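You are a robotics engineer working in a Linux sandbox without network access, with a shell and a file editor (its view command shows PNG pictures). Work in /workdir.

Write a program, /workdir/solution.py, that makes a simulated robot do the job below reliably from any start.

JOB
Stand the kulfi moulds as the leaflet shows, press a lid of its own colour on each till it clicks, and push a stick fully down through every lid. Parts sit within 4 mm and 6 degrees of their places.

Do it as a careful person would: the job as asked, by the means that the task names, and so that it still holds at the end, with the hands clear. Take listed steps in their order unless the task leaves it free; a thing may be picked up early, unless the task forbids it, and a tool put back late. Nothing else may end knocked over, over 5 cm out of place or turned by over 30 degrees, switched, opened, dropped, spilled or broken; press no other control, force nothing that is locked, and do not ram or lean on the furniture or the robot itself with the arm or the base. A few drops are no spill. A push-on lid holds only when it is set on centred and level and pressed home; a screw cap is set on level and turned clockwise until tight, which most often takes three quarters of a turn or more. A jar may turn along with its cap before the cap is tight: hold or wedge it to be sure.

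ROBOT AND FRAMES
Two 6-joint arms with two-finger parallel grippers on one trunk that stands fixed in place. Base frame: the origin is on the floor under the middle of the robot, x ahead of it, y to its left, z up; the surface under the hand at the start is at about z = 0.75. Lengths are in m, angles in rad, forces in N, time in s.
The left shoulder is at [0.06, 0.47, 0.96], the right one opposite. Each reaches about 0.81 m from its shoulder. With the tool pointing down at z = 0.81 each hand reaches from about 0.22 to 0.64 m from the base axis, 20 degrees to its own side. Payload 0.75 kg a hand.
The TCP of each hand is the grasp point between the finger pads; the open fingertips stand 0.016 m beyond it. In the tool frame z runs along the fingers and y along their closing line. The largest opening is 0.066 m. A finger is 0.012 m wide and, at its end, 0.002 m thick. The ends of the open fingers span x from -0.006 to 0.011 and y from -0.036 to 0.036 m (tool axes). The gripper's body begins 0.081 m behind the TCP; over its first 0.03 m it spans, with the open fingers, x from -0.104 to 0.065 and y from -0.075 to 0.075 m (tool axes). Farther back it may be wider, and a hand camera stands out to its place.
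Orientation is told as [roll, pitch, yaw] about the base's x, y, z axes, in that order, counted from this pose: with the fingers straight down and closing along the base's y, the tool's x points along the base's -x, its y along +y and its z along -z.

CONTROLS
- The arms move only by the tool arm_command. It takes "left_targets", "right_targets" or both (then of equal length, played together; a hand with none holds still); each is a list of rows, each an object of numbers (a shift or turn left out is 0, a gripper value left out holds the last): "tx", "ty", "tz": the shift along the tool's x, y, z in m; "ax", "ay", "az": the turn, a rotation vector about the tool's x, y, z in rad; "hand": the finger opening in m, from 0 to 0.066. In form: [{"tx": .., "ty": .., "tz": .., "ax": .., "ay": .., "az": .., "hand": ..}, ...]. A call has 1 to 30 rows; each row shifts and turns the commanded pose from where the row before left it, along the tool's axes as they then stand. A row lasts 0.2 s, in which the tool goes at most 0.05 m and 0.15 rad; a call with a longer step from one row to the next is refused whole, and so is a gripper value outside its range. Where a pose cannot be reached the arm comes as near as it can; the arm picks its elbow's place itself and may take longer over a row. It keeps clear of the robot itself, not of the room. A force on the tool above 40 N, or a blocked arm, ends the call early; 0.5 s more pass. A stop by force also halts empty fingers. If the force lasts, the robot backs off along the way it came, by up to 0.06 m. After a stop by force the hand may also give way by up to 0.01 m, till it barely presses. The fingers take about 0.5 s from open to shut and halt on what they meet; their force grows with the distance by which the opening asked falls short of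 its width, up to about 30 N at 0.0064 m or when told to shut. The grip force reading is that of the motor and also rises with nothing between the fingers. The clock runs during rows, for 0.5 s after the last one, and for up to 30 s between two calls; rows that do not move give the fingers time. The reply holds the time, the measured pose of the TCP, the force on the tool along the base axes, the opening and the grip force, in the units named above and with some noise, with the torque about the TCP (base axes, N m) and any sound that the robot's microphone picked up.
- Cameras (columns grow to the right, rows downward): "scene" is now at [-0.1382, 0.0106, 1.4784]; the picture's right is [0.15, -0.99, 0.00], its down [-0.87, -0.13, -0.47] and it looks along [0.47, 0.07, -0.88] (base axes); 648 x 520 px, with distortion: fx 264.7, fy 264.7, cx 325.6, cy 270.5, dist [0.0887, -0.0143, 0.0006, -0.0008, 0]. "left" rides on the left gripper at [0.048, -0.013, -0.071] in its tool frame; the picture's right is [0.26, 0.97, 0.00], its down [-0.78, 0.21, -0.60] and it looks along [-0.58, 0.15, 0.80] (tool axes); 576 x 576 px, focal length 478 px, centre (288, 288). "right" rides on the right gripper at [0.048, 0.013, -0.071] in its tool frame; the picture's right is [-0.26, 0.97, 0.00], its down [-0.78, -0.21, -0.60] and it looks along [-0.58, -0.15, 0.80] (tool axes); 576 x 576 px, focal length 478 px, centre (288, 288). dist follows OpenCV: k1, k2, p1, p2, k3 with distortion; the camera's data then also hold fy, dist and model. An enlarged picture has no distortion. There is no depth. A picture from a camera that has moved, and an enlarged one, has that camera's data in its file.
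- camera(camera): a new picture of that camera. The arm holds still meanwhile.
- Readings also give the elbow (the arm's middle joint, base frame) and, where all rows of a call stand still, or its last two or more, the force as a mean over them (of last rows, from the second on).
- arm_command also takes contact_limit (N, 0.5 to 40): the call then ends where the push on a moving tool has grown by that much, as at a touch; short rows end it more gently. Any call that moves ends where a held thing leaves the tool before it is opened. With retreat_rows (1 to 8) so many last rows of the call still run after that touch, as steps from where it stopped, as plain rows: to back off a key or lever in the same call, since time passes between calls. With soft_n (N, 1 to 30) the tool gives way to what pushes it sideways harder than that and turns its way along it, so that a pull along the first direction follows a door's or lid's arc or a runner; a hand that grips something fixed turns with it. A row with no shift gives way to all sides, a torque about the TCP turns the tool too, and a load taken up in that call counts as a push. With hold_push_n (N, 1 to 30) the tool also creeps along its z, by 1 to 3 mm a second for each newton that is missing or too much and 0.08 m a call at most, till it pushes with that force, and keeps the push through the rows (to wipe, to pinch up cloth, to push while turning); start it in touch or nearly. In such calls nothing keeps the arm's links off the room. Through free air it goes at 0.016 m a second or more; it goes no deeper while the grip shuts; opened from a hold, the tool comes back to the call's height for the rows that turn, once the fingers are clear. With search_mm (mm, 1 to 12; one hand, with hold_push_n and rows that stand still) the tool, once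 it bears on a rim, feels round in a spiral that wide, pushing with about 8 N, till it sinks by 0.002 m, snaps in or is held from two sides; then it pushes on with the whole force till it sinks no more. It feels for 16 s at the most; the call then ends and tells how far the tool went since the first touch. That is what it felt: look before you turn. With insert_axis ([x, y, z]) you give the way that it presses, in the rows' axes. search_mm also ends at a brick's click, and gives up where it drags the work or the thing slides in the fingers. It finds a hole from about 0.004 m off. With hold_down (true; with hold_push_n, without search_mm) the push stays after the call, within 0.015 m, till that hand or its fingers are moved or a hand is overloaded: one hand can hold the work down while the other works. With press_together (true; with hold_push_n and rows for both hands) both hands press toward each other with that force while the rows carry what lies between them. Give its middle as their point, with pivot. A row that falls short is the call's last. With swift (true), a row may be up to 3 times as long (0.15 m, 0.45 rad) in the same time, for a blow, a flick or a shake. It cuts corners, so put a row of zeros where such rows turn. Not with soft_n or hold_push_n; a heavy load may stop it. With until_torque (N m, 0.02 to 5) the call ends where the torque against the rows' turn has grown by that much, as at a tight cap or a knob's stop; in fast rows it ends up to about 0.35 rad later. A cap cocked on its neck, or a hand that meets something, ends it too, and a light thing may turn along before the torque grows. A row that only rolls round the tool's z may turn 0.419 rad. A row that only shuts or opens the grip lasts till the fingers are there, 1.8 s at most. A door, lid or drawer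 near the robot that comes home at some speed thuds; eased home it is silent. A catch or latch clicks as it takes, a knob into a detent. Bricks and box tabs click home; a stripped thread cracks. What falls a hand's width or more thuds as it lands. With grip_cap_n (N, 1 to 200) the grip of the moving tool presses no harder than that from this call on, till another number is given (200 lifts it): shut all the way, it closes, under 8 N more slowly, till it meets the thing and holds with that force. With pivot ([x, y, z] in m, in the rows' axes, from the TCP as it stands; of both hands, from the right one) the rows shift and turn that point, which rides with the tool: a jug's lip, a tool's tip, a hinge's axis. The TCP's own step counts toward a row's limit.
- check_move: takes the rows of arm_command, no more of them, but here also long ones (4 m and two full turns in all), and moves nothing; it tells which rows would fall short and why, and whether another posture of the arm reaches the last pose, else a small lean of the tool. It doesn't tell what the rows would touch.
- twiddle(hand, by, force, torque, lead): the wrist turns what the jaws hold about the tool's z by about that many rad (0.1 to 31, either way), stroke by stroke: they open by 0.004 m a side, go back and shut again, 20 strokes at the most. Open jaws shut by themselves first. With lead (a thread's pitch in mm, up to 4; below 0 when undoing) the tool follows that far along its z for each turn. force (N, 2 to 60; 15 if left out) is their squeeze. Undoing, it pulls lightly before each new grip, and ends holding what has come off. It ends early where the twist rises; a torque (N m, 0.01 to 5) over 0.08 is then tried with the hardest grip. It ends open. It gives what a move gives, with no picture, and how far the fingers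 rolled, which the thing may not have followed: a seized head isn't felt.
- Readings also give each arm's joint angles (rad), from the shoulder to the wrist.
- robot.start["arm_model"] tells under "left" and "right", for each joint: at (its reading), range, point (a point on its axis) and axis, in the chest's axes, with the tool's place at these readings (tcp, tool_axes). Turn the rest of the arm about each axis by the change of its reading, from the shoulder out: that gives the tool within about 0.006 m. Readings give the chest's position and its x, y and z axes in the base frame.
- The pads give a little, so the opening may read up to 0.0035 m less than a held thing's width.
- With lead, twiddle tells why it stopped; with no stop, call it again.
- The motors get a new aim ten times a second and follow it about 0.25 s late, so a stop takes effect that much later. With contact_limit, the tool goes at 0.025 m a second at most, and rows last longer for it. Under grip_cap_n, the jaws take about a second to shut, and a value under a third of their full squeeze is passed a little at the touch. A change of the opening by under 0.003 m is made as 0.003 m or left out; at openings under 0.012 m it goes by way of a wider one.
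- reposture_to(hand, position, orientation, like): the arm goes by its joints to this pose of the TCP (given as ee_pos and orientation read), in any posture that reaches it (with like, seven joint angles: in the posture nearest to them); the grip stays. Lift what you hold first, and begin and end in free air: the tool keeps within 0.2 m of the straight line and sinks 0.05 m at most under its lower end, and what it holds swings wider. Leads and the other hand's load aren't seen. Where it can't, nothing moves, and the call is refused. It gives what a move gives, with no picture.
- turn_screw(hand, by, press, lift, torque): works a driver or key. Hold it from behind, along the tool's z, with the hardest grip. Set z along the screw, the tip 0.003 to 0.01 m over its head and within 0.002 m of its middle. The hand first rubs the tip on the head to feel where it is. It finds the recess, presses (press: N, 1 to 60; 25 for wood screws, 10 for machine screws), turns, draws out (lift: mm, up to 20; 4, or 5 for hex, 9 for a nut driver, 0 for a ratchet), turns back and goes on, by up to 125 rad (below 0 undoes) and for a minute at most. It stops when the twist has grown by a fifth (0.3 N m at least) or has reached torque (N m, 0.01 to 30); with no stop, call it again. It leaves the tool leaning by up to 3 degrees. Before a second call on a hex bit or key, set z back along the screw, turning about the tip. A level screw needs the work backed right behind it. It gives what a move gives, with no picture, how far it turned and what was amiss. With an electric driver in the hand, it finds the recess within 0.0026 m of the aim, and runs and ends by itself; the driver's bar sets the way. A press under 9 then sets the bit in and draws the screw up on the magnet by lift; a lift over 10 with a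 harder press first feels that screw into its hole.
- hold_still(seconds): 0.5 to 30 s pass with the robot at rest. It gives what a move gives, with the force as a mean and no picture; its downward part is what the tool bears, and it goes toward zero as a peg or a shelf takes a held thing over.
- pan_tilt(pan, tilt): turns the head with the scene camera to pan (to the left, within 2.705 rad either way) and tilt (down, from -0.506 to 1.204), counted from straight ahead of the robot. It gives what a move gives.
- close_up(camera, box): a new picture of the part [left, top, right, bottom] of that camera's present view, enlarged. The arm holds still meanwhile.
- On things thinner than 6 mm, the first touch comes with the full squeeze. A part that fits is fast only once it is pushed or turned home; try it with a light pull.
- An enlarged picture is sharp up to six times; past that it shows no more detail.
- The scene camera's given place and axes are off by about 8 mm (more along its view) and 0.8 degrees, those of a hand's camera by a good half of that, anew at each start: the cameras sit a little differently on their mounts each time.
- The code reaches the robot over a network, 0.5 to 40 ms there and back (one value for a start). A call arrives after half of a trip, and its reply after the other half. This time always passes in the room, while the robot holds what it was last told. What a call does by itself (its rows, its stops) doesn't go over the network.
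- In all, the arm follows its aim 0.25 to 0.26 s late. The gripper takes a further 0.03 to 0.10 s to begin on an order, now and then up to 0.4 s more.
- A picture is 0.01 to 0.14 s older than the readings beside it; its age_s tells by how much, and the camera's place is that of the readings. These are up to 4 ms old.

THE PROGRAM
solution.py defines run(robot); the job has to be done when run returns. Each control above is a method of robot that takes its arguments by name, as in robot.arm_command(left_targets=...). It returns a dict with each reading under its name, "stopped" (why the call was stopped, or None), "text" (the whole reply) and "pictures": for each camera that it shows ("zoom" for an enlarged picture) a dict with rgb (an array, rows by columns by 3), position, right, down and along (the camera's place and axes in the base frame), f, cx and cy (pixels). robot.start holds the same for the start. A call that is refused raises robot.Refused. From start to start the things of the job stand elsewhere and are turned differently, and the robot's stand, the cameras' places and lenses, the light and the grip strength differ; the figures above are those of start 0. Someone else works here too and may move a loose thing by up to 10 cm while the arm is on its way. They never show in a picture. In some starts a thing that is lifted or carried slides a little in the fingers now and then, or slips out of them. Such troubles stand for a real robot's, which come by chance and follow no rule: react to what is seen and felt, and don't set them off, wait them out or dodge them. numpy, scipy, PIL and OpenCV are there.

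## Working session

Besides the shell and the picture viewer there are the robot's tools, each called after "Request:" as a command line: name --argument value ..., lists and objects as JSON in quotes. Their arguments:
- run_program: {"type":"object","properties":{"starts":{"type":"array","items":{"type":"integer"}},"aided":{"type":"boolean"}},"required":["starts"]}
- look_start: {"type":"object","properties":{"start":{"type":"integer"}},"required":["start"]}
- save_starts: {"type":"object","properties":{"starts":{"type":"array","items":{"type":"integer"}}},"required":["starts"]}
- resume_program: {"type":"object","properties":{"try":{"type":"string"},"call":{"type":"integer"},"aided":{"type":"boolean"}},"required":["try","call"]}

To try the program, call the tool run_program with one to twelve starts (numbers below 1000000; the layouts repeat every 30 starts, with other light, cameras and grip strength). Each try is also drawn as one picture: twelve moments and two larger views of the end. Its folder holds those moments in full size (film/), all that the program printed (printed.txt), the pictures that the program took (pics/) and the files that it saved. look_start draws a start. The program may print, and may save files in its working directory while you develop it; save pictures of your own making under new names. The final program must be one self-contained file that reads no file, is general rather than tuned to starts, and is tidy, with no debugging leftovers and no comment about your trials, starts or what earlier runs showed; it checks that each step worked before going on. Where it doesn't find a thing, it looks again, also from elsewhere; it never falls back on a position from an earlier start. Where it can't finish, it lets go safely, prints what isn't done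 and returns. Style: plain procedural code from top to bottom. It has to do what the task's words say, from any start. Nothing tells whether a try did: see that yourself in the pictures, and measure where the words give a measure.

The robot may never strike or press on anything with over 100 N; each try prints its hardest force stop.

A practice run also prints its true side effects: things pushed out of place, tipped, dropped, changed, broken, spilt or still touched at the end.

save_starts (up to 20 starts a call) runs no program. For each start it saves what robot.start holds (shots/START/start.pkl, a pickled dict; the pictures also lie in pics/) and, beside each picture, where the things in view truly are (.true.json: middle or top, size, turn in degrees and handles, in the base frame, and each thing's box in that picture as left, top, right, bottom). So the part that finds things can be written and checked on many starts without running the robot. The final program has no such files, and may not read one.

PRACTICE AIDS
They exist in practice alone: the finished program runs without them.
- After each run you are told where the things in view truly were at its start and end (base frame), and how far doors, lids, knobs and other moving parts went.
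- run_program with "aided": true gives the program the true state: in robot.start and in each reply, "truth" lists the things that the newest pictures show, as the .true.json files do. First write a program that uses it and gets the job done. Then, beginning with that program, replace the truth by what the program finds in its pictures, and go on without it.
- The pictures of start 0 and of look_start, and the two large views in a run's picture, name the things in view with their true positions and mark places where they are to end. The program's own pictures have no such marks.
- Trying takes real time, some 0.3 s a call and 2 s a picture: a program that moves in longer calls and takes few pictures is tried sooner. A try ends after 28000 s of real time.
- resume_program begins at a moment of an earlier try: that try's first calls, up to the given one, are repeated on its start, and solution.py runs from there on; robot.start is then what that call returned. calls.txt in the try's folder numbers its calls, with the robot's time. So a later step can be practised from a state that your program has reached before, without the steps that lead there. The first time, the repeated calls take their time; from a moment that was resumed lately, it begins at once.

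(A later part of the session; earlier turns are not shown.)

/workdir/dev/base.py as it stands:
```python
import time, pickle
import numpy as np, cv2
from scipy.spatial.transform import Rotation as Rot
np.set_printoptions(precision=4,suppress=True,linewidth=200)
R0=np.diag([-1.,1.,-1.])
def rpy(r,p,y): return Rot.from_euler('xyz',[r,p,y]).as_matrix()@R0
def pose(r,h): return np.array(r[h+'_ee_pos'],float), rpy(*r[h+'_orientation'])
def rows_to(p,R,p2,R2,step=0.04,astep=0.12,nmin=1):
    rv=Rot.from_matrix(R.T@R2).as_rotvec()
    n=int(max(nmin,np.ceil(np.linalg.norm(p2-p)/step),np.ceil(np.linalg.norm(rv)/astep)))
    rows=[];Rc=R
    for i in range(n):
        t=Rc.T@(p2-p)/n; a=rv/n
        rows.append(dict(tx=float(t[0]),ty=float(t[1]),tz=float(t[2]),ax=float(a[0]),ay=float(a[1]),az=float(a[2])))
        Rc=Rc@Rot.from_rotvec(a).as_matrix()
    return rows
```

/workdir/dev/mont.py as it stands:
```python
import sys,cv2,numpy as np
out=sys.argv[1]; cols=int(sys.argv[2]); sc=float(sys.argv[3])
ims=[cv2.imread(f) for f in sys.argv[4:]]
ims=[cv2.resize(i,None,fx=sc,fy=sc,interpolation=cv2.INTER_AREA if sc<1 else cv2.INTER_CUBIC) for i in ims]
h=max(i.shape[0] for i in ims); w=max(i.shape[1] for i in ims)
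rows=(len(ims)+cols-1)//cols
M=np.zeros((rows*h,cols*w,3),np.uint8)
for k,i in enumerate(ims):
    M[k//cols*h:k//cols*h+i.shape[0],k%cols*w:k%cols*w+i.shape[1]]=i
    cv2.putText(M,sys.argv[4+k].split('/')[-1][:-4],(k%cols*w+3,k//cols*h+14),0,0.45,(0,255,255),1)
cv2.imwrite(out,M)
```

View /tmp/m.png

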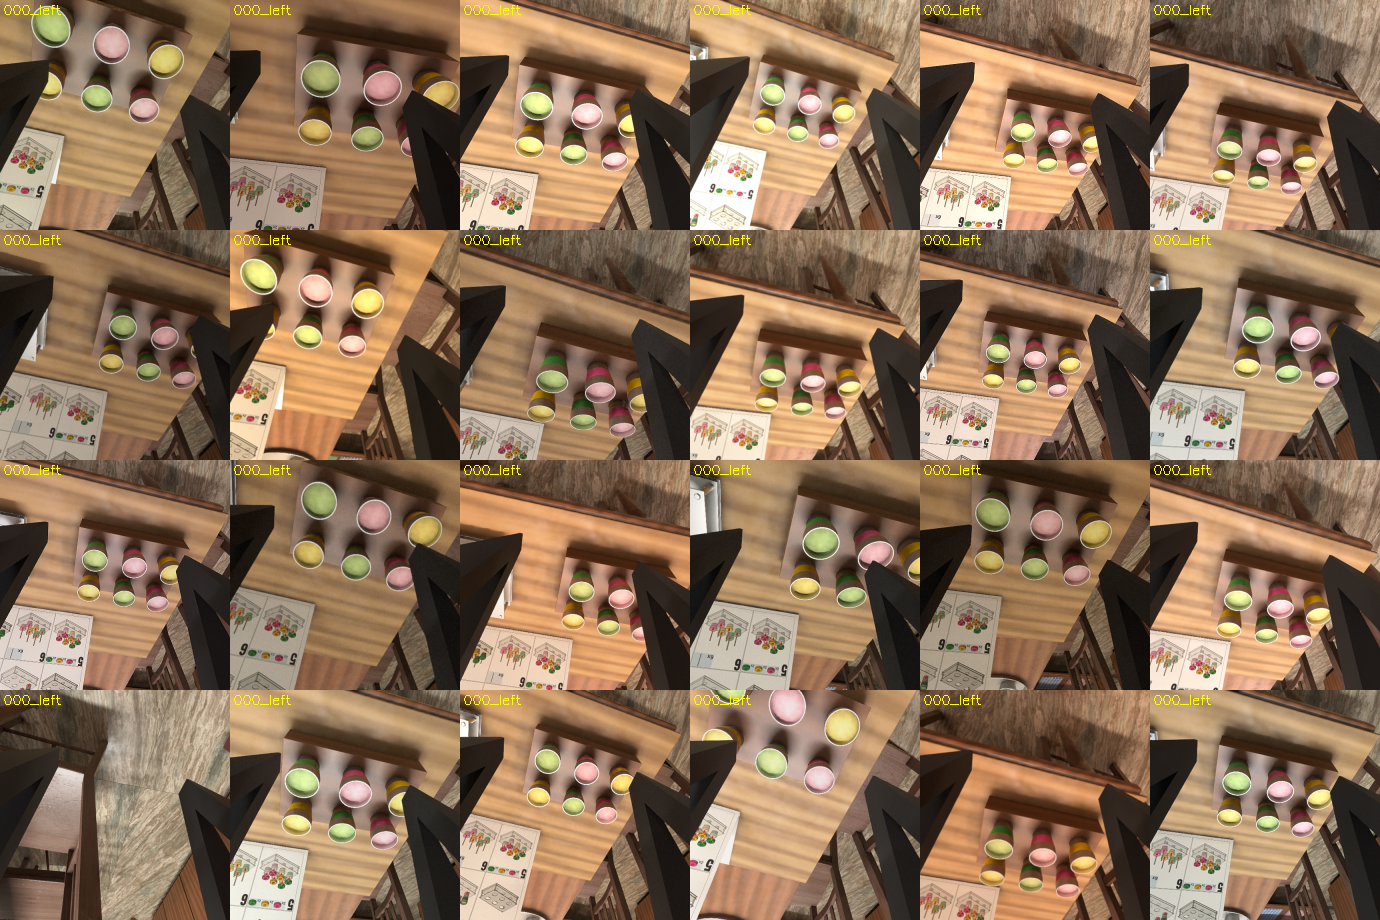

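```bash
cd /workdir; cat > dev/vis0.py <<'E'
import json,numpy as np,cv2,pickle
from scipy.optimize import least_squares
from scipy.spatial.transform import Rotation as Rot
from scipy.ndimage import map_coordinates, gaussian_filter
np.set_printoptions(precision=4,suppress=True,linewidth=200)
def camRT(c):
    R=np.array([c['right'],c['down'],c['along']],float).T
    u,_,vt=np.linalg.svd(R); return u@vt,np.array(c['position'],float)
def proj(c,R,t,P):
    d=(np.asarray(P)-t)@R
    return d[...,:2]/d[...,2:]*c['f']+[c['cx'],c['cy']]
def upd(R,t,x): return Rot.from_rotvec(x[3:6]).as_matrix()@R,t+x[:3]
def circle(C,r,n=60):
    a=np.arange(n)*2*np.pi/n
    return np.array(C)+r*np.c_[np.cos(a),np.sin(a),0*a], np.c_[-np.sin(a),np.cos(a),0*a]
def fit_rims(c,rgb,R,t,cents,r=0.0225,ranges=(12,6,3,2),off=0.5):
    g=gaussian_filter(rgb.astype(float).min(2),0.7)
    P=np.concatenate([circle(C,r)[0] for C in cents]); T=np.concatenate([circle(C,r)[1] for C in cents])
    for rg in ranges:
        u=proj(c,R,t,P); tt=proj(c,R,t,P+T*1e-4)-u; n=np.c_[tt[:,1],-tt[:,0]]; n/=np.linalg.norm(n,axis=1)[:,None]
        w=np.clip(c['f']*0.0012/((P-t)@R[:,2]),2,8)[:,None]
        s=np.arange(-rg,rg+.01,0.25)
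        def samp(o): 
            q=u[:,None]+(s[None]+o)[...,None]*n[:,None]
            return map_coordinates(g,[q[...,1]-off,q[...,0]-off],order=1,cval=np.nan)
        m=samp(0*w); sc=np.minimum(m-samp(w),m-samp(-w))*0.5+0.5*(m-0.5*samp(w)-0.5*samp(-w))
        sc=np.nan_to_num(sc,nan=-99); k=sc.argmax(1); best=sc.max(1)
        ok=(best>12)&(k>0)&(k<len(s)-1)&((P-t)@R[:,2]>0.02)
        if ok.sum()<40: return None
        q=u+s[k][:,None]*n
        f=lambda x:((proj(c,*upd(R,t,x),P[ok])-q[ok])*n[ok]).sum(1)
        sol=least_squares(f,np.zeros(6),loss='cauchy',f_scale=max(0.5,rg/5),x_scale=[1e-3]*3+[3e-3]*3)
        R,t=upd(R,t,sol.x)
    return R,t,ok.sum(),np.median(np.abs(sol.fun))
def init_boxes(c,R,t,things):
    def box(R,t,th):
        C=np.array(th['centre']); 
        if 'mould' in th['name']: P=np.r_[circle(C+[0,0,.05],.023,24)[0],circle(C-[0,0,.01],.0175,24)[0]]
        elif 'lid' in th['name']: P=np.r_[circle(C-[0,0,.01],.0265,24)[0],circle(C+[0,0,.003],.0265,24)[0]]
        else: P=np.r_[circle(C+[0,0,.066],.003,8)[0],circle(C-[0,0,.032],.003,8)[0]]
        u=proj(c,R,t,P); return np.clip(np.r_[u.min(0),u.max(0)],0,576)
    f=lambda x:np.r_[np.concatenate([box(*upd(R,t,x),th)-th['box'] for th in things]),x[:3]/0.02,x[3:]/0.1]
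    s=least_squares(f,np.zeros(6),loss='soft_l1',f_scale=2,x_scale=[1e-3]*3+[3e-3]*3)
    return upd(R,t,s.x)
if __name__=='__main__':
  for s in range(40):
    d=pickle.load(open(f'shots/{s}/start.pkl','rb')); c=d['pictures']['left']
    th=[t for t in json.load(open(f'shots/{s}/pics/000_left.true.json'))['things'] if 'mould' in t['name']]
    if len(th)<5: continue
    R0,t0=camRT(c); R,t=init_boxes(c,R0,t0,th)
    o=fit_rims(c,c['rgb'],R,t,[np.array(x['centre'])+[0,0,0.05] for x in th])
    if o is None: print(s,'fail'); continue
    R,t,n,e=o
    tcp=np.array(d['left_ee_pos']); tcpt=t+R@R0.T@(tcp-t0)
    print(s,n,round(e,2),'dcam',np.round((t-t0)*1000,1),'dtcp',np.round((tcpt-tcp)*1000,1),'rot',np.round(np.degrees(Rot.from_matrix(R@R0.T).as_rotvec()),1),'q',d['left_joint angles'][:2])
E
python3 dev/vis0.py
```

```text
0 333 0.24 dcam [ 3.5 -1.2 -5.6] dtcp [ 2.2 -1.7 -6.5] rot [-1.4  0.8  1.5] q [0.356, -0.063]
1 299 0.22 dcam [ 8.9 15.8 -4.6] dtcp [ 6.  10.7 -7.3] rot [-1.   3.1 -4.7] q [0.939, 0.449]
2 330 0.24 dcam [7.3 9.5 6.6] dtcp [2.6 9.3 3.7] rot [-0.3  3.7  0.2] q [0.932, 0.419]
3 360 0.25 dcam [ 1.6 -6.6  6.4] dtcp [-0.2 -3.1  6. ] rot [0.3 0.6 3.9] q [0.864, 0.065]
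4 337 0.25 dcam [5.5 3.4 6.2] dtcp [2.5 9.  5.5] rot [3.5 2.  1.6] q [0.876, 0.12]
5 360 0.25 dcam [  1.8   2.8 -10. ] dtcp [ -0.1   2.3 -11.3] rot [-1.   1.3  1. ] q [1.063, 0.335]
6 314 0.24 dcam [ 7.8 -1.  -5.3] dtcp [ 5.4 -4.5 -7.4] rot [-2.9  1.9  0.2] q [0.677, 0.009]
7 318 0.23 dcam [-7.9  1.2 -5.7] dtcp [-5.4  1.  -4.1] rot [-0.1 -2.  -0.1] q [0.278, -0.038]
8 331 0.25 dcam [ 2.  -0.1  1.1] dtcp [ 0.6 -0.1  0.2] rot [-2.   0.6  3. ] q [0.759, 0.337]
9 360 0.25 dcam [ 2.4 -2.2 -5.1] dtcp [ 2.7  0.6 -4.3] rot [ 1.9 -0.4  0.6] q [0.909, 0.314]
10 360 0.25 dcam [4.5 3.1 0.4] dtcp [4.4 4.7 0.7] rot [ 1.4  0.1 -0.1] q [0.688, 0.051]
11 300 0.25 dcam [ 5.  -2.8 -6.6] dtcp [ 6.2  0.6 -5.1] rot [ 2.6 -1.   0.3] q [0.927, 0.394]
12 341 0.25 dcam [-1.  -0.  -4.9] dtcp [-0.1 -2.2 -4.7] rot [-0.4 -0.4 -2. ] q [0.867, 0.084]
13 340 0.24 dcam [10.   6.9 -0.4] dtcp [ 5.3  3.4 -3.8] rot [-3.3  3.5  0.9] q [0.595, 0.082]Traceback (most recent call last):
  File "/workdir/dev/vis0.py", line 50, in <module>
    R0,t0=camRT(c); R,t=init_boxes(c,R0,t0,th)
                        ~~~~~~~~~~^^^^^^^^^^^^
  File "/workdir/dev/vis0.py", line 43, in init_boxes
    s=least_squares(f,np.zeros(6),loss='soft_l1',f_scale=2,x_scale=[1e-3]*3+[3e-3]*3)
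    return func(*args, **kwargs)
    vector_fun = VectorFunction(
        fun_wrapped,
    ...<6 lines>...
        workers=workers
    )
    self._update_fun()
    ~~~~~~~~~~~~~~~~^^
    self.f = self.fun_wrapped(xp_copy(self.x))
             ~~~~~~~~~~~~~~~~^^^^^^^^^^^^^^^^^
    return np.atleast_1d(self.fun(x))
                         ~~~~~~~~^^^
    return self.f(x, *self.args, **self.kwargs)
           ~~~~~~^^^^^^^^^^^^^^^^^^^^^^^^^^^^^^
  File "/workdir/dev/vis0.py", line 42, in <lambda>
    f=lambda x:np.r_[np.concatenate([box(*upd(R,t,x),th)-th['box'] for th in things]),x[:3]/0.02,x[3:]/0.1]
                                                         ~~^^^^^^^
KeyError: 'box'
```

```bash
cd /workdir; cat >> dev/base.py <<'E'
def ori(yaw,tilt,roll=0.): return (Rot.from_euler('z',yaw)*Rot.from_euler('y',-tilt)).as_matrix()@R0@Rot.from_euler('z',roll).as_matrix()
def proj(c,P):
    d=np.asarray(P)-c['position']; z=d@c['along']; x=d@c['right']/z; y=d@c['down']/z
    if 'dist' in c:
        k1,k2,p1,p2,k3=c['dist']; r2=x*x+y*y; s=1+k1*r2+k2*r2*r2
        x,y=x*s+2*p1*x*y+p2*(r2+2*x*x),y*s+p1*(r2+2*y*y)+2*p2*x*y
    return np.array([c['cx']+c['f']*x,c['cy']+c['f']*y])
class A:
    def __init__(s,robot):
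        s.robot=robot; s.cmd={h:pose(robot.start,h) for h in ('left','right')}; s.r=robot.start
    def go(s,hand=None,step=0.04,**tg):
        n=max(len(rows_to(*s.cmd[h],*tg[h],step=step)) for h in tg)
        rows={h:rows_to(*s.cmd[h],*tg[h],step=step,nmin=n) for h in tg}
        if hand is not None:
            for h in tg: rows[h][0]['hand']=hand
        for i in range(0,n,30):
            s.r=s.robot.arm_command(**{h+'_targets':rows[h][i:i+30] for h in tg})
            if s.r['stopped']: print('STOP',s.r['stopped'])
        s.cmd.update(tg); return s.r
def offs(robot):
    st=[t['centre'] for t in robot.start['truth'] if 'stick' in t['name']]
    return np.array([st[0][0]-0.33,min(c[1] for c in st)+0.285,0])
E
cat dev/base.py > solution.py; cat >> solution.py <<'E'
def run(robot):
    a=A(robot); off=offs(robot); M=np.array([0.435,0.35,0.85])+off
    log=[]; rng=np.random.default_rng(1)
    a.go(right=(np.array([0.36,-0.3,1.08]),R0))
    camp=np.array([0.048,-0.013,-0.071]); al=np.array([-0.58,0.15,0.8])
    base=np.arctan2(M[1]-0.47,M[0]-0.06)
    seq=[(0,0,.2),(0,0,.25),(0,0,.2),(0,-.3,.2),(0,0,.2),(0,.3,.25),(0,0,.2),(.5,0,.2),(0,0,.2),(-.5,0,.2),(0,0,.2),(-1,0,.2),(-1,.35,.25),(-.5,.35,.25),(0,.35,.25),(.5,.35,.25),(1,0,.2),(1.5,-.3,.2),(2.3,-.3,.2),(1.5,0,.2),(0,-.5,.2),(0,0,.2)]
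    for yaw,tilt,d in seq:
        R=ori(base+yaw,tilt); p=M-R@(al*d+camp)
        p[2]=max(p[2],0.92)
        a.go(left=(p,R))
        r=robot.camera(camera='left'); log.append((a.r,r,(p,R)))
    pickle.dump((robot.start,log),open('log.pkl','wb'))
    print(list(r))
    a.go(left=(np.array([0.35,0.55,1.08]),R0))
    robot.pan_tilt(pan=-0.3,tilt=0.7); cam=robot.camera(camera='scene')['pictures']['scene']
    for p,R in [([0.4,-0.1,1.1],ori(1.57,0.9)),([0.4,-0.15,1.1],ori(1.57,0.0)),([0.45,-0.15,1.1],ori(0.6,0.9))]:
        a.go(right=(np.array(p),R))
        u=proj(cam,np.array(p)-0.07*R[:,2]); w=cam['f']*0.28
        robot.close_up(camera='scene',box=[int(u[0]-w),int(u[1]-w*0.8),int(u[0]+w),int(u[1]+w*0.8)])
E
```

```text
(no output)
```

Request:
run_program --starts '[3,4]' --aided true

```text
start 3: the program ran to its end; ended at 48 s after 54 calls; force stops 0; side effects: none; picture: runs/009_start3/film.png
truly, at the start (base frame, m): green kulfi mould middle [0.525, 0.25, 0.809], turned -90.0 degrees; bamboo stick middle [0.38, -0.185, 0.832], turned -90.0 degrees; green kulfi mould middle [0.445, 0.175, 0.809], turned -90.0 degrees; bamboo stick middle [0.38, -0.225, 0.832], turned -90.0 degrees; yellow kulfi mould middle [0.445, 0.325, 0.809], turned -90.0 degrees; bamboo stick middle [0.38, -0.265, 0.832], turned -90.0 degrees; yellow kulfi mould middle [0.525, 0.175, 0.809], turned -90.0 degrees; bamboo stick middle [0.38, -0.305, 0.832], turned -90.0 degrees; pink kulfi mould middle [0.525, 0.325, 0.809], turned -90.0 degrees; bamboo stick middle [0.38, -0.345, 0.832], turned -90.0 degrees; pink kulfi mould middle [0.445, 0.25, 0.809], turned -90.0 degrees; bamboo stick middle [0.38, -0.385, 0.832], turned -90.0 degrees; green kulfi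 lid middle [0.545, -0.29, 0.769], turned 0.0 degrees; green kulfi lid middle [0.545, -0.372, 0.769], turned 0.0 degrees; yellow kulfi lid middle [0.623, -0.372, 0.769], turned 0.0 degrees; yellow kulfi lid middle [0.467, -0.372, 0.769], turned -90.0 degrees
truly, at the end (base frame, m): green kulfi mould middle [0.525, 0.25, 0.809], turned -90.0 degrees; bamboo stick middle [0.38, -0.185, 0.832], turned -90.0 degrees; green kulfi mould middle [0.445, 0.175, 0.809], turned -90.0 degrees; bamboo stick middle [0.38, -0.225, 0.832], turned -90.0 degrees; yellow kulfi mould middle [0.445, 0.325, 0.809], turned -90.0 degrees; bamboo stick middle [0.38, -0.265, 0.832], turned -90.0 degrees; yellow kulfi mould middle [0.525, 0.175, 0.809], turned -90.0 degrees; bamboo stick middle [0.38, -0.305, 0.832], turned -90.0 degrees; pink kulfi mould middle [0.525, 0.325, 0.809], turned -90.0 degrees; bamboo stick middle [0.38, -0.345, 0.832], turned -90.0 degrees; pink kulfi mould middle [0.445, 0.25, 0.809], turned -90.0 degrees; bamboo stick middle [0.38, -0.385, 0.832], turned -90.0 degrees; green kulfi lid middle [0.545, -0.29, 0.769], turned 0.0 degrees; green kulfi lid middle [0.545, -0.372, 0.769], turned 0.0 degrees; yellow kulfi lid middle [0.623, -0.372, 0.769], turned 0.0 degrees; yellow kulfi lid middle [0.467, -0.372, 0.769], turned -90.0 degrees
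['stopped', 'text', 'taken', 'truth', 'pictures']

start 4: the program ran to its end; ended at 48 s after 54 calls; force stops 1, the hardest at 40 N; side effects: none; picture: runs/009_start4/film.png
truly, at the start (base frame, m): green kulfi mould middle [0.575, 0.3, 0.809], turned -90.0 degrees; bamboo stick middle [0.43, -0.135, 0.832], turned -90.0 degrees; green kulfi mould middle [0.495, 0.225, 0.809], turned -90.0 degrees; bamboo stick middle [0.43, -0.175, 0.832], turned -90.0 degrees; yellow kulfi mould middle [0.495, 0.375, 0.809], turned -90.0 degrees; bamboo stick middle [0.43, -0.215, 0.832], turned -90.0 degrees; yellow kulfi mould middle [0.575, 0.225, 0.809], turned -90.0 degrees; bamboo stick middle [0.43, -0.255, 0.832], turned -90.0 degrees; pink kulfi mould middle [0.575, 0.375, 0.809], turned -90.0 degrees; bamboo stick middle [0.43, -0.295, 0.832], turned -90.0 degrees; pink kulfi mould middle [0.495, 0.3, 0.809], turned -90.0 degrees; bamboo stick middle [0.43, -0.335, 0.832], turned -90.0 degrees; green kulfi lid middle [0.595, -0.24, 0.769], turned 0.0 degrees; green kulfi lid middle [0.595, -0.322, 0.769], turned 0.0 degrees; yellow kulfi lid middle [0.673, -0.322, 0.769], turned 0.0 degrees; yellow kulfi lid middle [0.517, -0.322, 0.769], turned -90.0 degrees
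truly, at the end (base frame, m): green kulfi mould middle [0.575, 0.3, 0.809], turned -90.0 degrees; bamboo stick middle [0.43, -0.135, 0.832], turned -90.0 degrees; green kulfi mould middle [0.495, 0.225, 0.809], turned -90.0 degrees; bamboo stick middle [0.43, -0.175, 0.832], turned -90.0 degrees; yellow kulfi mould middle [0.495, 0.375, 0.809], turned -90.0 degrees; bamboo stick middle [0.43, -0.215, 0.832], turned -90.0 degrees; yellow kulfi mould middle [0.575, 0.225, 0.809], turned -90.0 degrees; bamboo stick middle [0.43, -0.255, 0.832], turned -90.0 degrees; pink kulfi mould middle [0.575, 0.375, 0.809], turned -90.0 degrees; bamboo stick middle [0.43, -0.295, 0.832], turned -90.0 degrees; pink kulfi mould middle [0.495, 0.3, 0.809], turned -90.0 degrees; bamboo stick middle [0.43, -0.335, 0.832], turned -90.0 degrees; green kulfi lid middle [0.595, -0.24, 0.769], turned 0.0 degrees; green kulfi lid middle [0.595, -0.322, 0.769], turned 0.0 degrees; yellow kulfi lid middle [0.673, -0.322, 0.769], turned 0.0 degrees; yellow kulfi lid middle [0.517, -0.322, 0.769], turned -90.0 degrees
STOP stopped in row 13 (left hand): the force on the tool passed its limit at 40 N (the readings are from after the stop); the commanded pose is now the measured one
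['stopped', 'text', 'taken', 'truth', 'pictures']
```

```bash
cd /workdir; cat > dev/an1.py <<'E'
import sys; sys.path.insert(0,'dev')
from vis0 import *
for run in sys.argv[1:]:
    st,log=pickle.load(open(run+'/log.pkl','rb')); out=[]
    ms=[np.array(t['centre'])+[0,0,.05] for t in st['truth'] if 'mould' in t['name']]
    last=np.zeros(6)
    for rd,r,cmd in log:
        c=r['pictures']['left']; R0,t0=camRT(c); best=None
        # coarse search over image shifts and roll
        g=c['rgb'].astype(np.float32).min(2); g=cv2.GaussianBlur(g,(0,0),1.0); rid=np.clip(g-cv2.medianBlur(g.astype(np.uint8),11),0,40); rid=cv2.GaussianBlur(rid,(0,0),2.5)
        P=np.concatenate([circle(C,0.0225,24)[0] for C in ms]); cands=[]
        for roll in np.arange(-6,7,2):
          for sc in [0.94,0.97,1,1.03,1.06]:
            R=R0@Rot.from_euler('z',roll,degrees=True).as_matrix(); t=t0+R[:,2]*0.22*(1-sc)
            u=proj(c,R,t,P); T=np.zeros((576,576),np.float32); ui=np.round(u).astype(int); ok=((ui>=0)&(ui<576)).all(1); T[ui[ok,1],ui[ok,0]]=1
            m=cv2.matchTemplate(np.pad(rid,70),T,cv2.TM_CCORR); _,v,_,l=cv2.minMaxLoc(m); cands.append((v,R,t,np.array(l)-70))
        v,R,t,l=max(cands,key=lambda k:k[0]); R=R@Rot.from_rotvec([l[1]/c['f'],-l[0]/c['f'],0]).as_matrix()
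        o=fit_rims(c,c['rgb'],R,t,ms,ranges=(12,8,6,3,2))
        if o is None: print('fail'); continue
        R,t,n,e=o; tcp=np.array(rd['left_ee_pos']); tcpt=t+R@R0.T@(tcp-t0)
        print(n,round(e,2),'dtcp',np.round((tcpt-tcp)*1000,1),'rot',np.round(np.degrees(Rot.from_matrix(R@R0.T).as_rotvec()),1),'tool',np.round(np.degrees(Rot.from_matrix(R0.T@R).as_rotvec()),1),'q',np.round(np.delete(rd['left_joint angles'],2),2))
        if n>120 and e<0.4: out.append((rd,R0,t0,R,t))
    pickle.dump((st['arm_model'],out),open(run+'/fit.pkl','wb'))
E
python3 dev/an1.py runs/009_start3 runs/009_start4; ls runs/009_start3/pics | grep zoom.png; python3 dev/mont.py /tmp/m.png 3 0.8 runs/009_start3/pics/*zoom.png
```

```text
283 0.24 dtcp [-2.2 -5.3  8.3] rot [0.1 0.3 4.3] tool [ 0.3  2.6 -3.4] q [0.52 0.23 1.67 0.   1.24 0.04]
303 0.25 dtcp [ 0.9 -4.3  4. ] rot [0.2 0.5 4.1] tool [ 0.5  2.5 -3.2] q [0.53 0.12 1.71 0.01 1.32 0.05]
280 0.02 dtcp [-2.4 -4.1  7.8] rot [0.2 0.5 4. ] tool [ 0.5  2.4 -3.2] q [0.52 0.23 1.68 0.01 1.24 0.04]
284 0.23 dtcp [-0.8 -3.8  4.8] rot [ 0.8 -0.5  3.7] tool [-0.   2.1 -3.1] q [0.52 0.52 1.2  0.02 1.72 0.03]
276 0.03 dtcp [ 0.3 -4.8  6.8] rot [0.4 1.  4. ] tool [ 1.   2.5 -3.2] q [0.52 0.25 1.66 0.01 1.24 0.04]
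296 0.24 dtcp [ 0.4 -4.3  6.1] rot [-0.5  1.4  4.1] tool [ 0.9  2.8 -3.2] q [ 0.55 -0.12  2.14 -0.02  0.83  0.09]
278 0.02 dtcp [-0.8 -3.4  5.4] rot [0.1 0.3 4.1] tool [ 0.3  2.4 -3.3] q [0.52 0.23 1.68 0.   1.23 0.04]
282 0.25 dtcp [ 0.5 -3.4  5.6] rot [0.1 0.7 3.8] tool [ 0.6  2.5 -2.9] q [0.58 0.29 1.59 0.01 1.26 0.6 ]
276 0.02 dtcp [-0.1 -4.4  5.6] rot [0.2 0.4 4.5] tool [ 0.4  2.7 -3.6] q [0.52 0.25 1.66 0.01 1.24 0.04]
294 0.24 dtcp [-2.5 -4.3  5.8] rot [0.1 0.3 4.5] tool [ 0.2  2.6 -3.6] q [ 0.44  0.25  1.67  0.01  1.24 -0.54]
275 0.23 dtcp [-0.3 -3.5  5.7] rot [0.2 0.4 3.6] tool [ 0.4  2.2 -2.9] q [0.52 0.25 1.67 0.01 1.23 0.03]
342 0.24 dtcp [-3.9 -3.   5.7] rot [-0.1  0.1  4.4] tool [-0.1  2.5 -3.6] q [ 0.37  0.29  1.6   0.01  1.26 -1.11]
335 0.25 dtcp [-1.7 -1.5  5.8] rot [0.5 1.3 3.5] tool [ 0.5  2.3 -2.9] q [ 0.06  0.18  1.82  0.38  1.14 -1.58]
308 0.25 dtcp [-1.8 -2.1  6.4] rot [-0.8  1.3  3.5] tool [ 0.1  2.1 -3.2] q [ 0.21 -0.08  2.13  0.33  0.86 -0.95]
284 0.24 dtcp [-1.3 -2.8  5.9] rot [-1.1  1.2  3.7] tool [ 0.6  2.3 -3.2] q [ 0.56 -0.16  2.22 -0.03  0.74  0.1 ]
281 0.25 dtcp [-0.5 -2.2  5.3] rot [-1.2  0.6  4. ] tool [ 0.5  2.9 -3.1] q [ 0.84  0.    2.03 -0.32  0.9   1.03]
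286 0.24 dtcp [ 1.1 -1.9  5.7] rot [0.1 0.6 3.7] tool [ 0.4  2.6 -2.7] q [0.63 0.39 1.44 0.   1.32 1.14]
324 0.25 dtcp [2.4 0.4 5. ] rot [0.5 1.6 3. ] tool [ 0.2  2.6 -2.3] q [0.44 0.52 1.21 0.3  1.46 1.41]
292 0.26 dtcp [1.6 2.5 5.5] rot [-0.8  1.9  3.2] tool [ 0.1  3.  -2.3] q [0.42 0.47 1.31 0.26 1.2  2.16]
331 0.24 dtcp [ 2.8 -0.7  5.6] rot [-0.4  1.   4.4] tool [ 0.7  3.3 -3.1] q [0.61 0.52 1.23 0.01 1.4  1.65]
273 0.24 dtcp [ 0.1 -4.   4.5] rot [ 1.6 -0.4  3.3] tool [ 0.4  2.1 -2.9] q [0.51 0.81 0.72 0.03 2.11 0.04]
274 0.01 dtcp [ 0.4 -4.5  7. ] rot [0.4 1.1 4.2] tool [ 1.2  2.5 -3.3] q [0.51 0.25 1.66 0.01 1.24 0.04]
280 0.24 dtcp [-1.7  4.3  5.3] rot [2.3 3.2 1.4] tool [3.4 2.5 0.1] q [0.38 0.3  1.57 0.01 1.27 0.04]
310 0.25 dtcp [-1.1  4.7  4.3] rot [2.3 3.2 1.4] tool [3.3 2.5 0.1] q [0.4  0.2  1.6  0.01 1.35 0.06]
278 0.24 dtcp [-1.7  4.4  5.1] rot [2.3 3.2 1.3] tool [3.4 2.4 0.1] q [0.39 0.3  1.57 0.01 1.27 0.04]
275 0.24 dtcp [-0.5  3.8  8.9] rot [2.7 2.9 1.3] tool [ 3.2  2.6 -0.2] q [0.38 0.63 1.02 0.02 1.79 0.04]
272 0.24 dtcp [-1.4  4.4  5.3] rot [2.3 3.3 1.3] tool [3.5 2.4 0.1] q [0.38 0.34 1.54 0.01 1.29 0.04]
295 0.25 dtcp [-0.9  4.4  0.3] rot [1.9 3.4 1.3] tool [3.5 2.2 0.3] q [ 0.42 -0.04  2.05 -0.01  0.84  0.08]
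277 0.25 dtcp [-1.6  4.6  4.8] rot [2.3 3.2 1.3] tool [3.3 2.4 0.1] q [0.39 0.3  1.57 0.01 1.26 0.04]
278 0.24 dtcp [-1.   3.9  5. ] rot [2.5 3.2 1.3] tool [1.9 3.6 1. ] q [0.44 0.38 1.46 0.01 1.31 0.6 ]
271 0.24 dtcp [-1.4  4.4  4.9] rot [2.3 3.2 1.4] tool [3.4 2.4 0.1] q [0.39 0.34 1.54 0.01 1.28 0.05]
280 0.24 dtcp [-1.5  4.8  5.1] rot [2.  3.2 1.4] tool [ 3.8  0.7 -1.2] q [ 0.3   0.33  1.55  0.01  1.27 -0.53]
271 0.25 dtcp [-1.1  4.5  4.7] rot [2.2 3.2 1.2] tool [3.4 2.3 0.1] q [0.38 0.33 1.55 0.01 1.27 0.03]
345 0.24 dtcp [-0.8  4.9  4.8] rot [1.6 3.3 1.4] tool [ 2.9 -0.9 -2.4] q [ 0.24  0.37  1.47  0.01  1.31 -1.1 ]
329 0.25 dtcp [-1.8  0.5  3.1] rot [ 0.1  4.  -0.1] tool [ 1.9 -1.9 -2.9] q [-0.06  0.26  1.72  0.39  1.15 -1.55]
305 0.25 dtcp [-2.9  0.   0.8] rot [0.3 3.9 0. ] tool [ 3.3 -0.8 -1.9] q [ 0.1   0.    2.04  0.33  0.88 -0.94]
293 0.25 dtcp [-1.5  4.5 -0.5] rot [1.8 3.4 1.3] tool [3.5 2.2 0.3] q [ 0.42 -0.07  2.13 -0.02  0.74  0.09]
276 0.25 dtcp [1.9 7.  1.8] rot [2.7 2.2 2.3] tool [0.7 3.9 1.4] q [ 0.68  0.08  1.93 -0.31  0.92  1.  ]
270 0.24 dtcp [0.1 3.6 5. ] rot [2.6 3.2 1.4] tool [0.  4.2 1.3] q [0.48 0.48 1.3  0.   1.37 1.13]
331 0.24 dtcp [0.  2.3 4.9] rot [2.1 3.9 0. ] tool [-1.4  4.   1.3] q [0.31 0.62 1.03 0.3  1.53 1.44]
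278 0.26 dtcp [1.  1.5 1.8] rot [1.4 4.4 0.2] tool [-3.7  2.8  0.4] q [0.29 0.57 1.15 0.26 1.26 2.18]
336 0.25 dtcp [1.1 2.6 4.7] rot [2.3 3.5 1.6] tool [-1.8  4.1  0.9] q [0.47 0.62 1.04 0.01 1.47 1.64]
289 0.24 dtcp [-4.   5.3  7.4] rot [2.9 3.4 1.1] tool [2.9 3.6 0.3] q [0.37 0.95 0.48 0.09 2.05 0.35]
228 0.25 dtcp [11.9 -2.  18.4] rot [1.  0.6 1.7] tool [ 0.4  2.  -0.4] q [ 0.48  0.35  1.58 -0.1   1.06  0.46]
057_zoom.png
060_zoom.png
062_zoom.png
```

View /tmp/m.png

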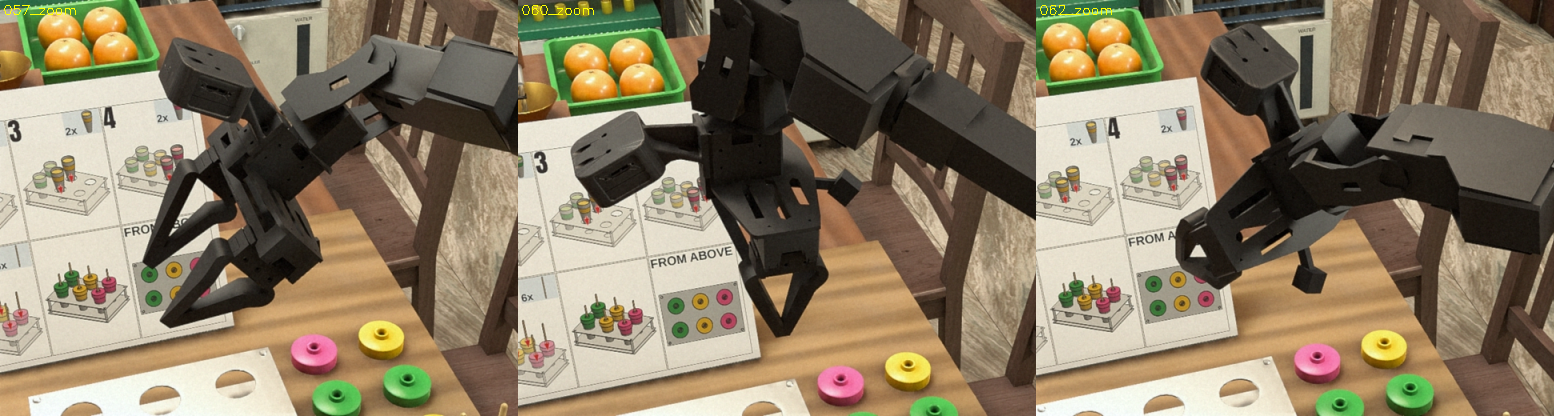

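```bash
cd /workdir; cat > dev/kin0.py <<'E'
import numpy as np
from scipy.spatial.transform import Rotation as Rot
np.set_printoptions(precision=4,suppress=True,linewidth=200)
L1,L2,L3=0.30594,0.300,0.1997
SH={'left':np.array([0.06,0.47,0.96]),'right':np.array([0.06,-0.47,0.96])}
R0=np.diag([-1.,1.,-1.])
def rx(a): c,s=np.cos(a),np.sin(a); return np.array([[1,0,0],[0,c,-s],[0,s,c]])
def ry(a): c,s=np.cos(a),np.sin(a); return np.array([[c,0,s],[0,1,0],[-s,0,c]])
def rz(a): c,s=np.cos(a),np.sin(a); return np.array([[c,-s,0],[s,c,0],[0,0,1]])
TOOL=ry(np.pi/2)
def fk(h,q):
    A=rz(q[0]); B=A@ry(q[1]); C=B@ry(q[2]); D=C@rx(q[3]); E=D@ry(q[4]); F=E@rx(q[5])
    el=SH[h]+L1*B[:,0]; w=el+L2*C[:,0]; p=w+L3*F[:,0]
    ax=np.array([A[:,2],A[:,1],A[:,1],C[:,0],D[:,1],F[:,0]]); pt=np.array([SH[h],SH[h],el,w,w,w])
    return p,F@TOOL,np.r_[np.cross(ax,p-pt).T,ax.T]
def ik(h,p,R):
    w=p-L3*R[:,2]-SH[h]; d=np.linalg.norm(w); q0=np.arctan2(w[1],w[0])
    q2=np.arccos(np.clip((d*d-L1*L1-L2*L2)/(2*L1*L2),-1,1))
    q1=-np.arctan2(w[2],np.hypot(w[0],w[1]))-np.arctan2(L2*np.sin(q2),L1+L2*np.cos(q2))
    M=(rz(q0)@ry(q1+q2)).T@R@TOOL.T
    return np.array([q0,q1,q2,np.arctan2(M[1,0],-M[2,0]),np.arccos(np.clip(M[0,0],-1,1)),np.arctan2(M[0,1],M[0,2])])
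def pose(r,h): return np.array(r[h+'_ee_pos'],float), Rot.from_euler('xyz',r[h+'_orientation']).as_matrix()@R0
E
cat > dev/an2.py <<'E'
import sys,pickle; sys.path.insert(0,'dev')
from kin0 import *
for s in [0,5]:
    d=pickle.load(open(f'shots/{s}/start.pkl','rb'))
    for h in ['left','right']:
        m=d['arm_model'][h]; P=np.array(m['point'])
        print(np.linalg.norm(P[3]-P[1]),np.linalg.norm(P[5]-P[3]),np.linalg.norm(np.array(m['tcp'])-P[5]),ik(h,*pose(d,h)),m['at'])
for run in ['007_start3']:
  log=pickle.load(open(f'runs/{run}/log.pkl','rb'))
  for h in ['right']:
    prev=None;E=[];T=[]
    for tag,rows,cmd,r in log:
        q=ik(h,*pose(r,h)); qc=ik(h,*cmd[h]); J=fk(h,q)[2]; tau=J.T@np.r_[r[h+'_force'],r[h+'_ft_torque']]
        if prev is not None: print(f'{tag:14s} dcmd',np.round((qc-prev[1])*1000).astype(int),'dq',np.round((q-prev[0])*1000).astype(int),'e',np.round((qc-q)*1000,1),'tau',np.round(tau,2))
        prev=(q,qc);E.append(qc-q);T.append(tau)
for run in ['007_start3','007_start4','007_start12']:
  log=pickle.load(open(f'runs/{run}/log.pkl','rb'))
  for h in ['left','right']:
    E=[];T=[]
    for tag,rows,cmd,r in log:
        q=ik(h,*pose(r,h)); qc=ik(h,*cmd[h]); J=fk(h,q)[2]; T.append(J.T@np.r_[r[h+'_force'],r[h+'_ft_torque']]);E.append(qc-q)
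    E=np.array(E);T=np.array(T)
    print(run,h,'K',np.round([np.polyfit(E[:,j],T[:,j],1)[0] for j in range(6)],1),'lo',np.round(np.percentile(E,8,axis=0)*1000,1),'hi',np.round(np.percentile(E,92,axis=0)*1000,1))
E
python3 dev/an2.py
```

```text
0.30587234265294405 0.30004961256432244 0.19974366072544078 [-0.3569 -1.4386  1.5137 -0.0001  1.5159 -0.3568] [0.35657, -0.06353, 0.0, 1.70955, 0.00122, 1.51669, 0.35517]
0.3058510748714151 0.30002374905997026 0.19976240887614463 [ 1.0072 -0.59    0.4194  0.0004  1.7666  0.9981] [1.00723, 0.78313, 0.0, 0.61854, 0.0007, 1.76523, 0.99833]
0.30588447165555827 0.29997156531911484 0.19975329784511694 [-1.0625 -1.0402  0.9522 -0.0002  1.683  -1.0594] [1.06221, 0.33423, 0.0, 1.1486, 0.0007, 1.68215, 1.05784]
0.3058221868995119 0.3000406305819264 0.19974631410867136 [ 0.6132 -1.2748  1.3078 -0.0001  1.5587  0.6101] [0.61296, 0.10036, 0.0, 1.50325, 0.00017, 1.55963, 0.6079]
zero           dcmd [0 0 0 0 0 0] dq [0 0 0 1 1 0] e [ -0.4 -12.8  -0.6  -5.3   4.9   2.4] tau [ 0.27  0.05 -3.33  0.14 -2.48  0.11]
zero5          dcmd [0 0 0 0 0 0] dq [ 0 -1  0  0  0  0] e [ -0.3 -12.3  -1.   -5.2   4.8   2.5] tau [ 0.24 -0.2  -3.19  0.14 -2.21  0.09]
zero           dcmd [0 0 0 0 0 0] dq [0 0 1 0 0 0] e [ -0.2 -11.9  -1.6  -5.2   5.    2.5] tau [-0.   -0.04 -3.05  0.04 -2.23  0.13]
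tx 0.02        dcmd [ 26 -56  79   0 -22  26] dq [ 18 -54  75   0 -22  13] e [  7.4 -14.    2.   -4.8   4.4  15.2] tau [-0.52 -0.25 -3.27 -0.38 -2.11 -0.08]
tx -0.02       dcmd [-26  56 -79   0  22 -26] dq [-17  32 -61  -1  22 -12] e [ -1.5  10.4 -16.   -4.2   4.6   1.1] tau [0.03 0.87 3.39 0.03 1.98 0.09]
tx 0.02        dcmd [ 26 -56  79   0 -22  26] dq [ 19 -36  62   1 -19  13] e [  5.7 -10.5   0.9  -5.4   1.2  13.6] tau [-0.11 -0.24 -3.22 -0.23 -2.17 -0.14]
tx -0.02       dcmd [-26  56 -79   0  22 -26] dq [-22  32 -56   1  16 -17] e [  1.9  14.  -21.8  -6.4   7.    4.8] tau [-0.03  0.93  3.39  0.05  1.92  0.16]
zero           dcmd [0 0 0 0 0 0] dq [ 0  2 -2  0  0  0] e [  1.9  11.9 -19.6  -6.4   6.8   4.8] tau [0.41 0.89 3.5  0.18 2.04 0.09]
tx 0.02 slow   dcmd [ 26 -56  79   0 -22  26] dq [ 21 -32  57   0 -16  18] e [  6.5 -12.3   2.4  -5.9   0.7  12.5] tau [-0.15 -0.69 -3.71 -0.17 -2.24 -0.13]
tx -0.02 slow  dcmd [-26  56 -79   0  22 -26] dq [-16  38 -68   0  21 -14] e [-2.7  6.4 -8.7 -6.4  1.5  1.1] tau [0.56 0.72 3.58 0.23 2.19 0.07]
tx 0.002       dcmd [ 2 -6  8  0 -2  2] dq [-1  0  0  0  0 -1] e [ 0.4  0.4 -0.2 -6.4 -1.   4.3] tau [ 0.25 -0.11  0.46  0.08  0.44  0.05]
tx 0.002       dcmd [ 3 -6  8  0 -2  3] dq [ 1 -1  1 -1 -2  1] e [ 2.3 -4.7  6.9 -5.4 -1.3  6. ] tau [-0.14 -0.9  -2.44 -0.1  -1.24 -0.01]
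tx 0.002       dcmd [ 3 -6  8  0 -2  3] dq [ 0 -1  9  1 -4  0] e [ 4.9 -9.   5.5 -6.6  0.4  8.8] tau [-0.19 -0.82 -3.05 -0.12 -1.73 -0.05]
tx 0.002       dcmd [ 3 -6  8  0 -2  3] dq [ 1 -1  9 -1 -2  1] e [  6.6 -13.9   4.3  -5.8   0.2  10.4] tau [-0.25 -0.28 -3.22 -0.2  -2.14 -0.13]
tx -0.002      dcmd [-3  6 -8  0  2 -3] dq [ 1  0  0  0  0 -1] e [ 3.3 -8.4 -3.4 -5.8  2.4  9.1] tau [-0.23  0.56 -0.74 -0.11 -0.78 -0.05]
tx -0.002      dcmd [-3  6 -8  0  2 -3] dq [0 0 0 0 0 0] e [  0.8  -2.7 -11.1  -5.8   4.4   6.6] tau [0.14 1.44 2.42 0.05 0.93 0.01]
tx -0.002      dcmd [-3  6 -8  0  2 -3] dq [ 0  1 -8  0  3  0] e [ -1.3   2.6 -11.   -5.4   3.5   4.4] tau [-0.07  1.21  3.36 -0.08  1.77  0.06]
tx -0.002      dcmd [-2  6 -8  0  2 -2] dq [ -2   1 -12   1   6  -1] e [-1.8  7.  -7.6 -6.4 -0.2  3. ] tau [0.12 1.1  3.72 0.07 2.09 0.09]
ty 0.02        dcmd [ 39  37 -53   0  16  39] dq [ 35  36 -51  -2  15  32] e [ 2.4  7.9 -9.5 -4.2  0.7 10.9] tau [ 0.3   1.12  3.72 -0.01  2.16 -0.16]
ty -0.02       dcmd [-39 -37  53   0 -16 -39] dq [-37  -8  28   2 -10 -29] e [ -0.1 -20.6  15.3  -6.3  -4.9   0.8] tau [-0.02  0.14 -3.2   0.07 -2.38  0.14]
ty 0.02        dcmd [ 39  37 -53   0  16  39] dq [ 35  13 -36  -2  15  26] e [ 4.7  2.9 -0.9 -4.7 -3.8 14.2] tau [-0.42  0.69  3.49 -0.3   2.22 -0.1 ]
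ty -0.02       dcmd [-39 -37  53   0 -16 -39] dq [-36 -16  42   2 -17 -27] e [  1.  -17.4  10.   -6.3  -2.8   1.9] tau [-0.38 -0.13 -3.23 -0.08 -2.25  0.11]
zero           dcmd [0 0 0 0 0 0] dq [ 0 -1  2  0 -1 -2] e [  1.  -16.2   8.   -6.3  -2.    3.9] tau [-0.04  0.25 -2.15  0.04 -1.75  0.12]
ty 0.02 slow   dcmd [ 39  37 -53   0  16  39] dq [ 35  14 -38  -2  15  32] e [ 5.7  6.8 -6.9 -4.2 -0.8 11.2] tau [-0.21  0.9   3.82 -0.18  2.34 -0.12]
ty -0.02 slow  dcmd [-39 -37  53   0 -16 -39] dq [-32 -15  40   2 -15 -30] e [ -2.1 -14.6   6.2  -6.3  -1.9   1.7] tau [ 0.09 -0.26 -3.55  0.15 -2.38  0.14]
ty 0.002       dcmd [ 4  4 -5  0  1  4] dq [0 0 1 0 0 0] e [  2.  -10.6   0.5  -6.3  -0.2   5.8] tau [ 0.37  0.84 -1.97  0.21 -1.92  0.06]
ty 0.002       dcmd [ 4  4 -5  0  2  4] dq [0 0 0 0 0 0] e [ 5.9 -6.7 -4.7 -6.3  1.1  9.7] tau [-0.37  1.16  0.93 -0.25 -0.01 -0.06]
ty 0.002       dcmd [ 4  4 -5  0  2  4] dq [ 1  0  0  0  0 -1] e [ 8.8 -3.1 -9.3 -6.3  2.2 14.7] tau [-0.21  0.76  0.7  -0.23  0.14 -0.13]
ty 0.002       dcmd [ 4  4 -5  0  2  4] dq [ 6  0 -5 -1  3  6] e [ 7.   0.3 -9.9 -5.3  1.1 12.7] tau [-0.12  1.71  2.78 -0.15  1.07 -0.11]
ty -0.002      dcmd [-4 -4  5  0 -2 -4] dq [0 0 0 0 0 0] e [ 3.1 -3.2 -4.5 -5.3 -0.8  8.8] tau [-0.03  1.    0.8  -0.05  0.04 -0.01]
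ty -0.002      dcmd [-4 -4  5  0 -2 -4] dq [-1  0  0  1 -2 -1] e [-0.3 -7.1  1.  -6.5 -0.5  5.6] tau [ 0.01  0.06 -1.74  0.02 -1.25  0.04]
ty -0.002      dcmd [-4 -4  5  0 -2 -4] dq [-3 -1  1  0 -1 -1] e [ -1.3 -10.    4.8  -6.5  -1.4   2.6] tau [ 0.02 -0.84 -3.47  0.11 -2.04  0.17]
ty -0.002      dcmd [-4 -4  5  0 -1 -4] dq [-3 -1  6 -1 -3 -3] e [ -2.3 -12.8   3.7  -5.8  -0.3   1.5] tau [ 0.06 -0.19 -3.51  0.09 -2.41  0.12]
tz 0.02        dcmd [  0  11  52   0 -63   0] dq [  0   0  47  -1 -58  -1] e [-1.9 -1.5  8.9 -4.9 -5.7  2.1] tau [-0.16 -0.98 -2.51 -0.02 -1.28  0.11]
tz -0.02       dcmd [  0 -11 -52   0  63   0] dq [ -1   0 -37   0  58  -2] e [ -0.4 -12.8  -5.4  -4.8  -1.1   4.3] tau [0.73 1.85 1.46 0.38 0.03 0.11]
tz 0.02        dcmd [  0  11  52   0 -63   0] dq [ -1  -1  39   1 -58   0] e [ 0.2 -0.5  7.2 -5.4 -5.8  4.2] tau [-0.04 -0.73 -2.38  0.04 -1.31  0.1 ]
tz -0.02       dcmd [  0 -11 -52   0  63   0] dq [  0   0 -33   0  52   0] e [  0.4 -11.6 -11.9  -5.6   4.6   4.3] tau [0.09 1.92 1.42 0.07 0.01 0.06]
zero           dcmd [0 0 0 0 0 0] dq [ 0  0 -2  0  2  0] e [  0.5 -11.7 -10.1  -5.6   2.9   4.4] tau [ 0.12  1.89  1.4   0.1  -0.07  0.11]
tz 0.02 slow   dcmd [  0  11  52   0 -63   0] dq [ -1   0  35   2 -56  -1] e [ 1.3 -0.6  6.3 -7.2 -3.8  5.6] tau [-0.39 -0.86 -2.35 -0.2  -1.18  0.01]
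tz -0.02 slow  dcmd [  0 -11 -52   0  63   0] dq [  1  -1 -36  -2  58   1] e [  0.4 -11.1  -9.2  -5.6   1.5   4.3] tau [0.05 2.07 1.8  0.03 0.16 0.08]
tz 0.002       dcmd [ 0  1  5  0 -6  0] dq [ 0  0 -1  0 -1  0] e [  0.2 -10.1  -2.5  -5.4  -4.    4. ] tau [-0.08  1.41  0.45 -0.06 -0.31  0.02]
tz 0.002       dcmd [ 0  1  5  0 -6  0] dq [ -1   0   0   1 -10  -1] e [ 1.  -8.9  2.9 -6.4 -0.6  4.9] tau [ 0.26 -0.37 -2.88  0.11 -1.87  0.  ]
tz 0.002       dcmd [ 0  1  5  0 -6  0] dq [ 0  1  2  0 -2  0] e [ 1.3 -8.4  6.2 -6.4 -4.5  5.2] tau [ 0.43 -0.36 -2.95  0.23 -1.92  0.11]
tz 0.002       dcmd [ 0  1  5  0 -6  0] dq [  0   0   8  -1 -10   1] e [ 0.9 -7.   3.2 -5.4 -1.2  4.7] tau [ 0.28 -0.11 -2.79  0.17 -1.91  0.14]
tz -0.002      dcmd [ 0 -1 -5  0  6  0] dq [-1  0  1  2  2 -1] e [ 1.6 -7.9 -2.7 -7.   3.   5.7] tau [ 0.04  0.52 -0.93  0.06 -1.06  0.09]
tz -0.002      dcmd [ 0 -1 -5  0  6  0] dq [ 1 -1  1 -1  5  1] e [ 0.7 -8.  -8.9 -5.6  3.9  4.6] tau [ 0.47  1.4   0.7   0.22 -0.32  0.05]
tz -0.002      dcmd [ 0 -1 -5  0  6  0] dq [ 0  1 -4  1  8 -1] e [ 1.2 -9.5 -9.8 -6.8  2.4  5.2] tau [0.01 1.96 2.01 0.04 0.38 0.1 ]
tz -0.002      dcmd [ 0 -1 -5  0  6  0] dq [ 0  0 -5  0  5  0] e [  1.3 -10.7  -9.8  -6.8   3.5   5.4] tau [0.35 1.98 1.92 0.22 0.31 0.14]
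007_start3 left K [ -43.3   34.2 -255.6   30.9  316.8  -20.4] lo [ -5.8 -17.5 -14.7   3.7  -5.6  -3.4] hi [5.2 8.  9.5 5.2 3.3 7.2]
007_start3 right K [ -48.2   20.9 -283.1  -39.6  115.6  -21.6] lo [ -1.8 -14.1 -11.2  -6.6  -4.1   1.7] hi [ 6.5  7.2  7.3 -4.7  4.9 12.9]
007_start4 left K [ -47.4   25.2 -289.4    5.7   59.1  -15.7] lo [ -4.4 -15.  -14.3   1.9  -4.8  -6. ] hi [6.  9.9 7.1 4.  5.2 6.1]
007_start4 right K [ -49.6   18.1 -279.6   23.7  206.1  -12.8] lo [ -2.  -12.5 -18.7 -12.7  -1.5  -4.3] hi [ 8.5 11.6  3.1 -8.   6.5  9.2]
007_start12 left K [ -42.9   24.  -274.7   89.2  231.   -20.4] lo [ -7.3 -16.8 -10.8   4.   -7.4 -10.3] hi [ 3.8  8.  11.1  6.4  0.8  2. ]
007_start12 right K [ -53.1   38.1 -293.7  -11.5  324.   -17.3] lo [ -2.8 -11.4 -19.8  -9.2  -0.3   0.5] hi [ 9.3 12.2  4.5 -7.3  7.7 12.6]
```

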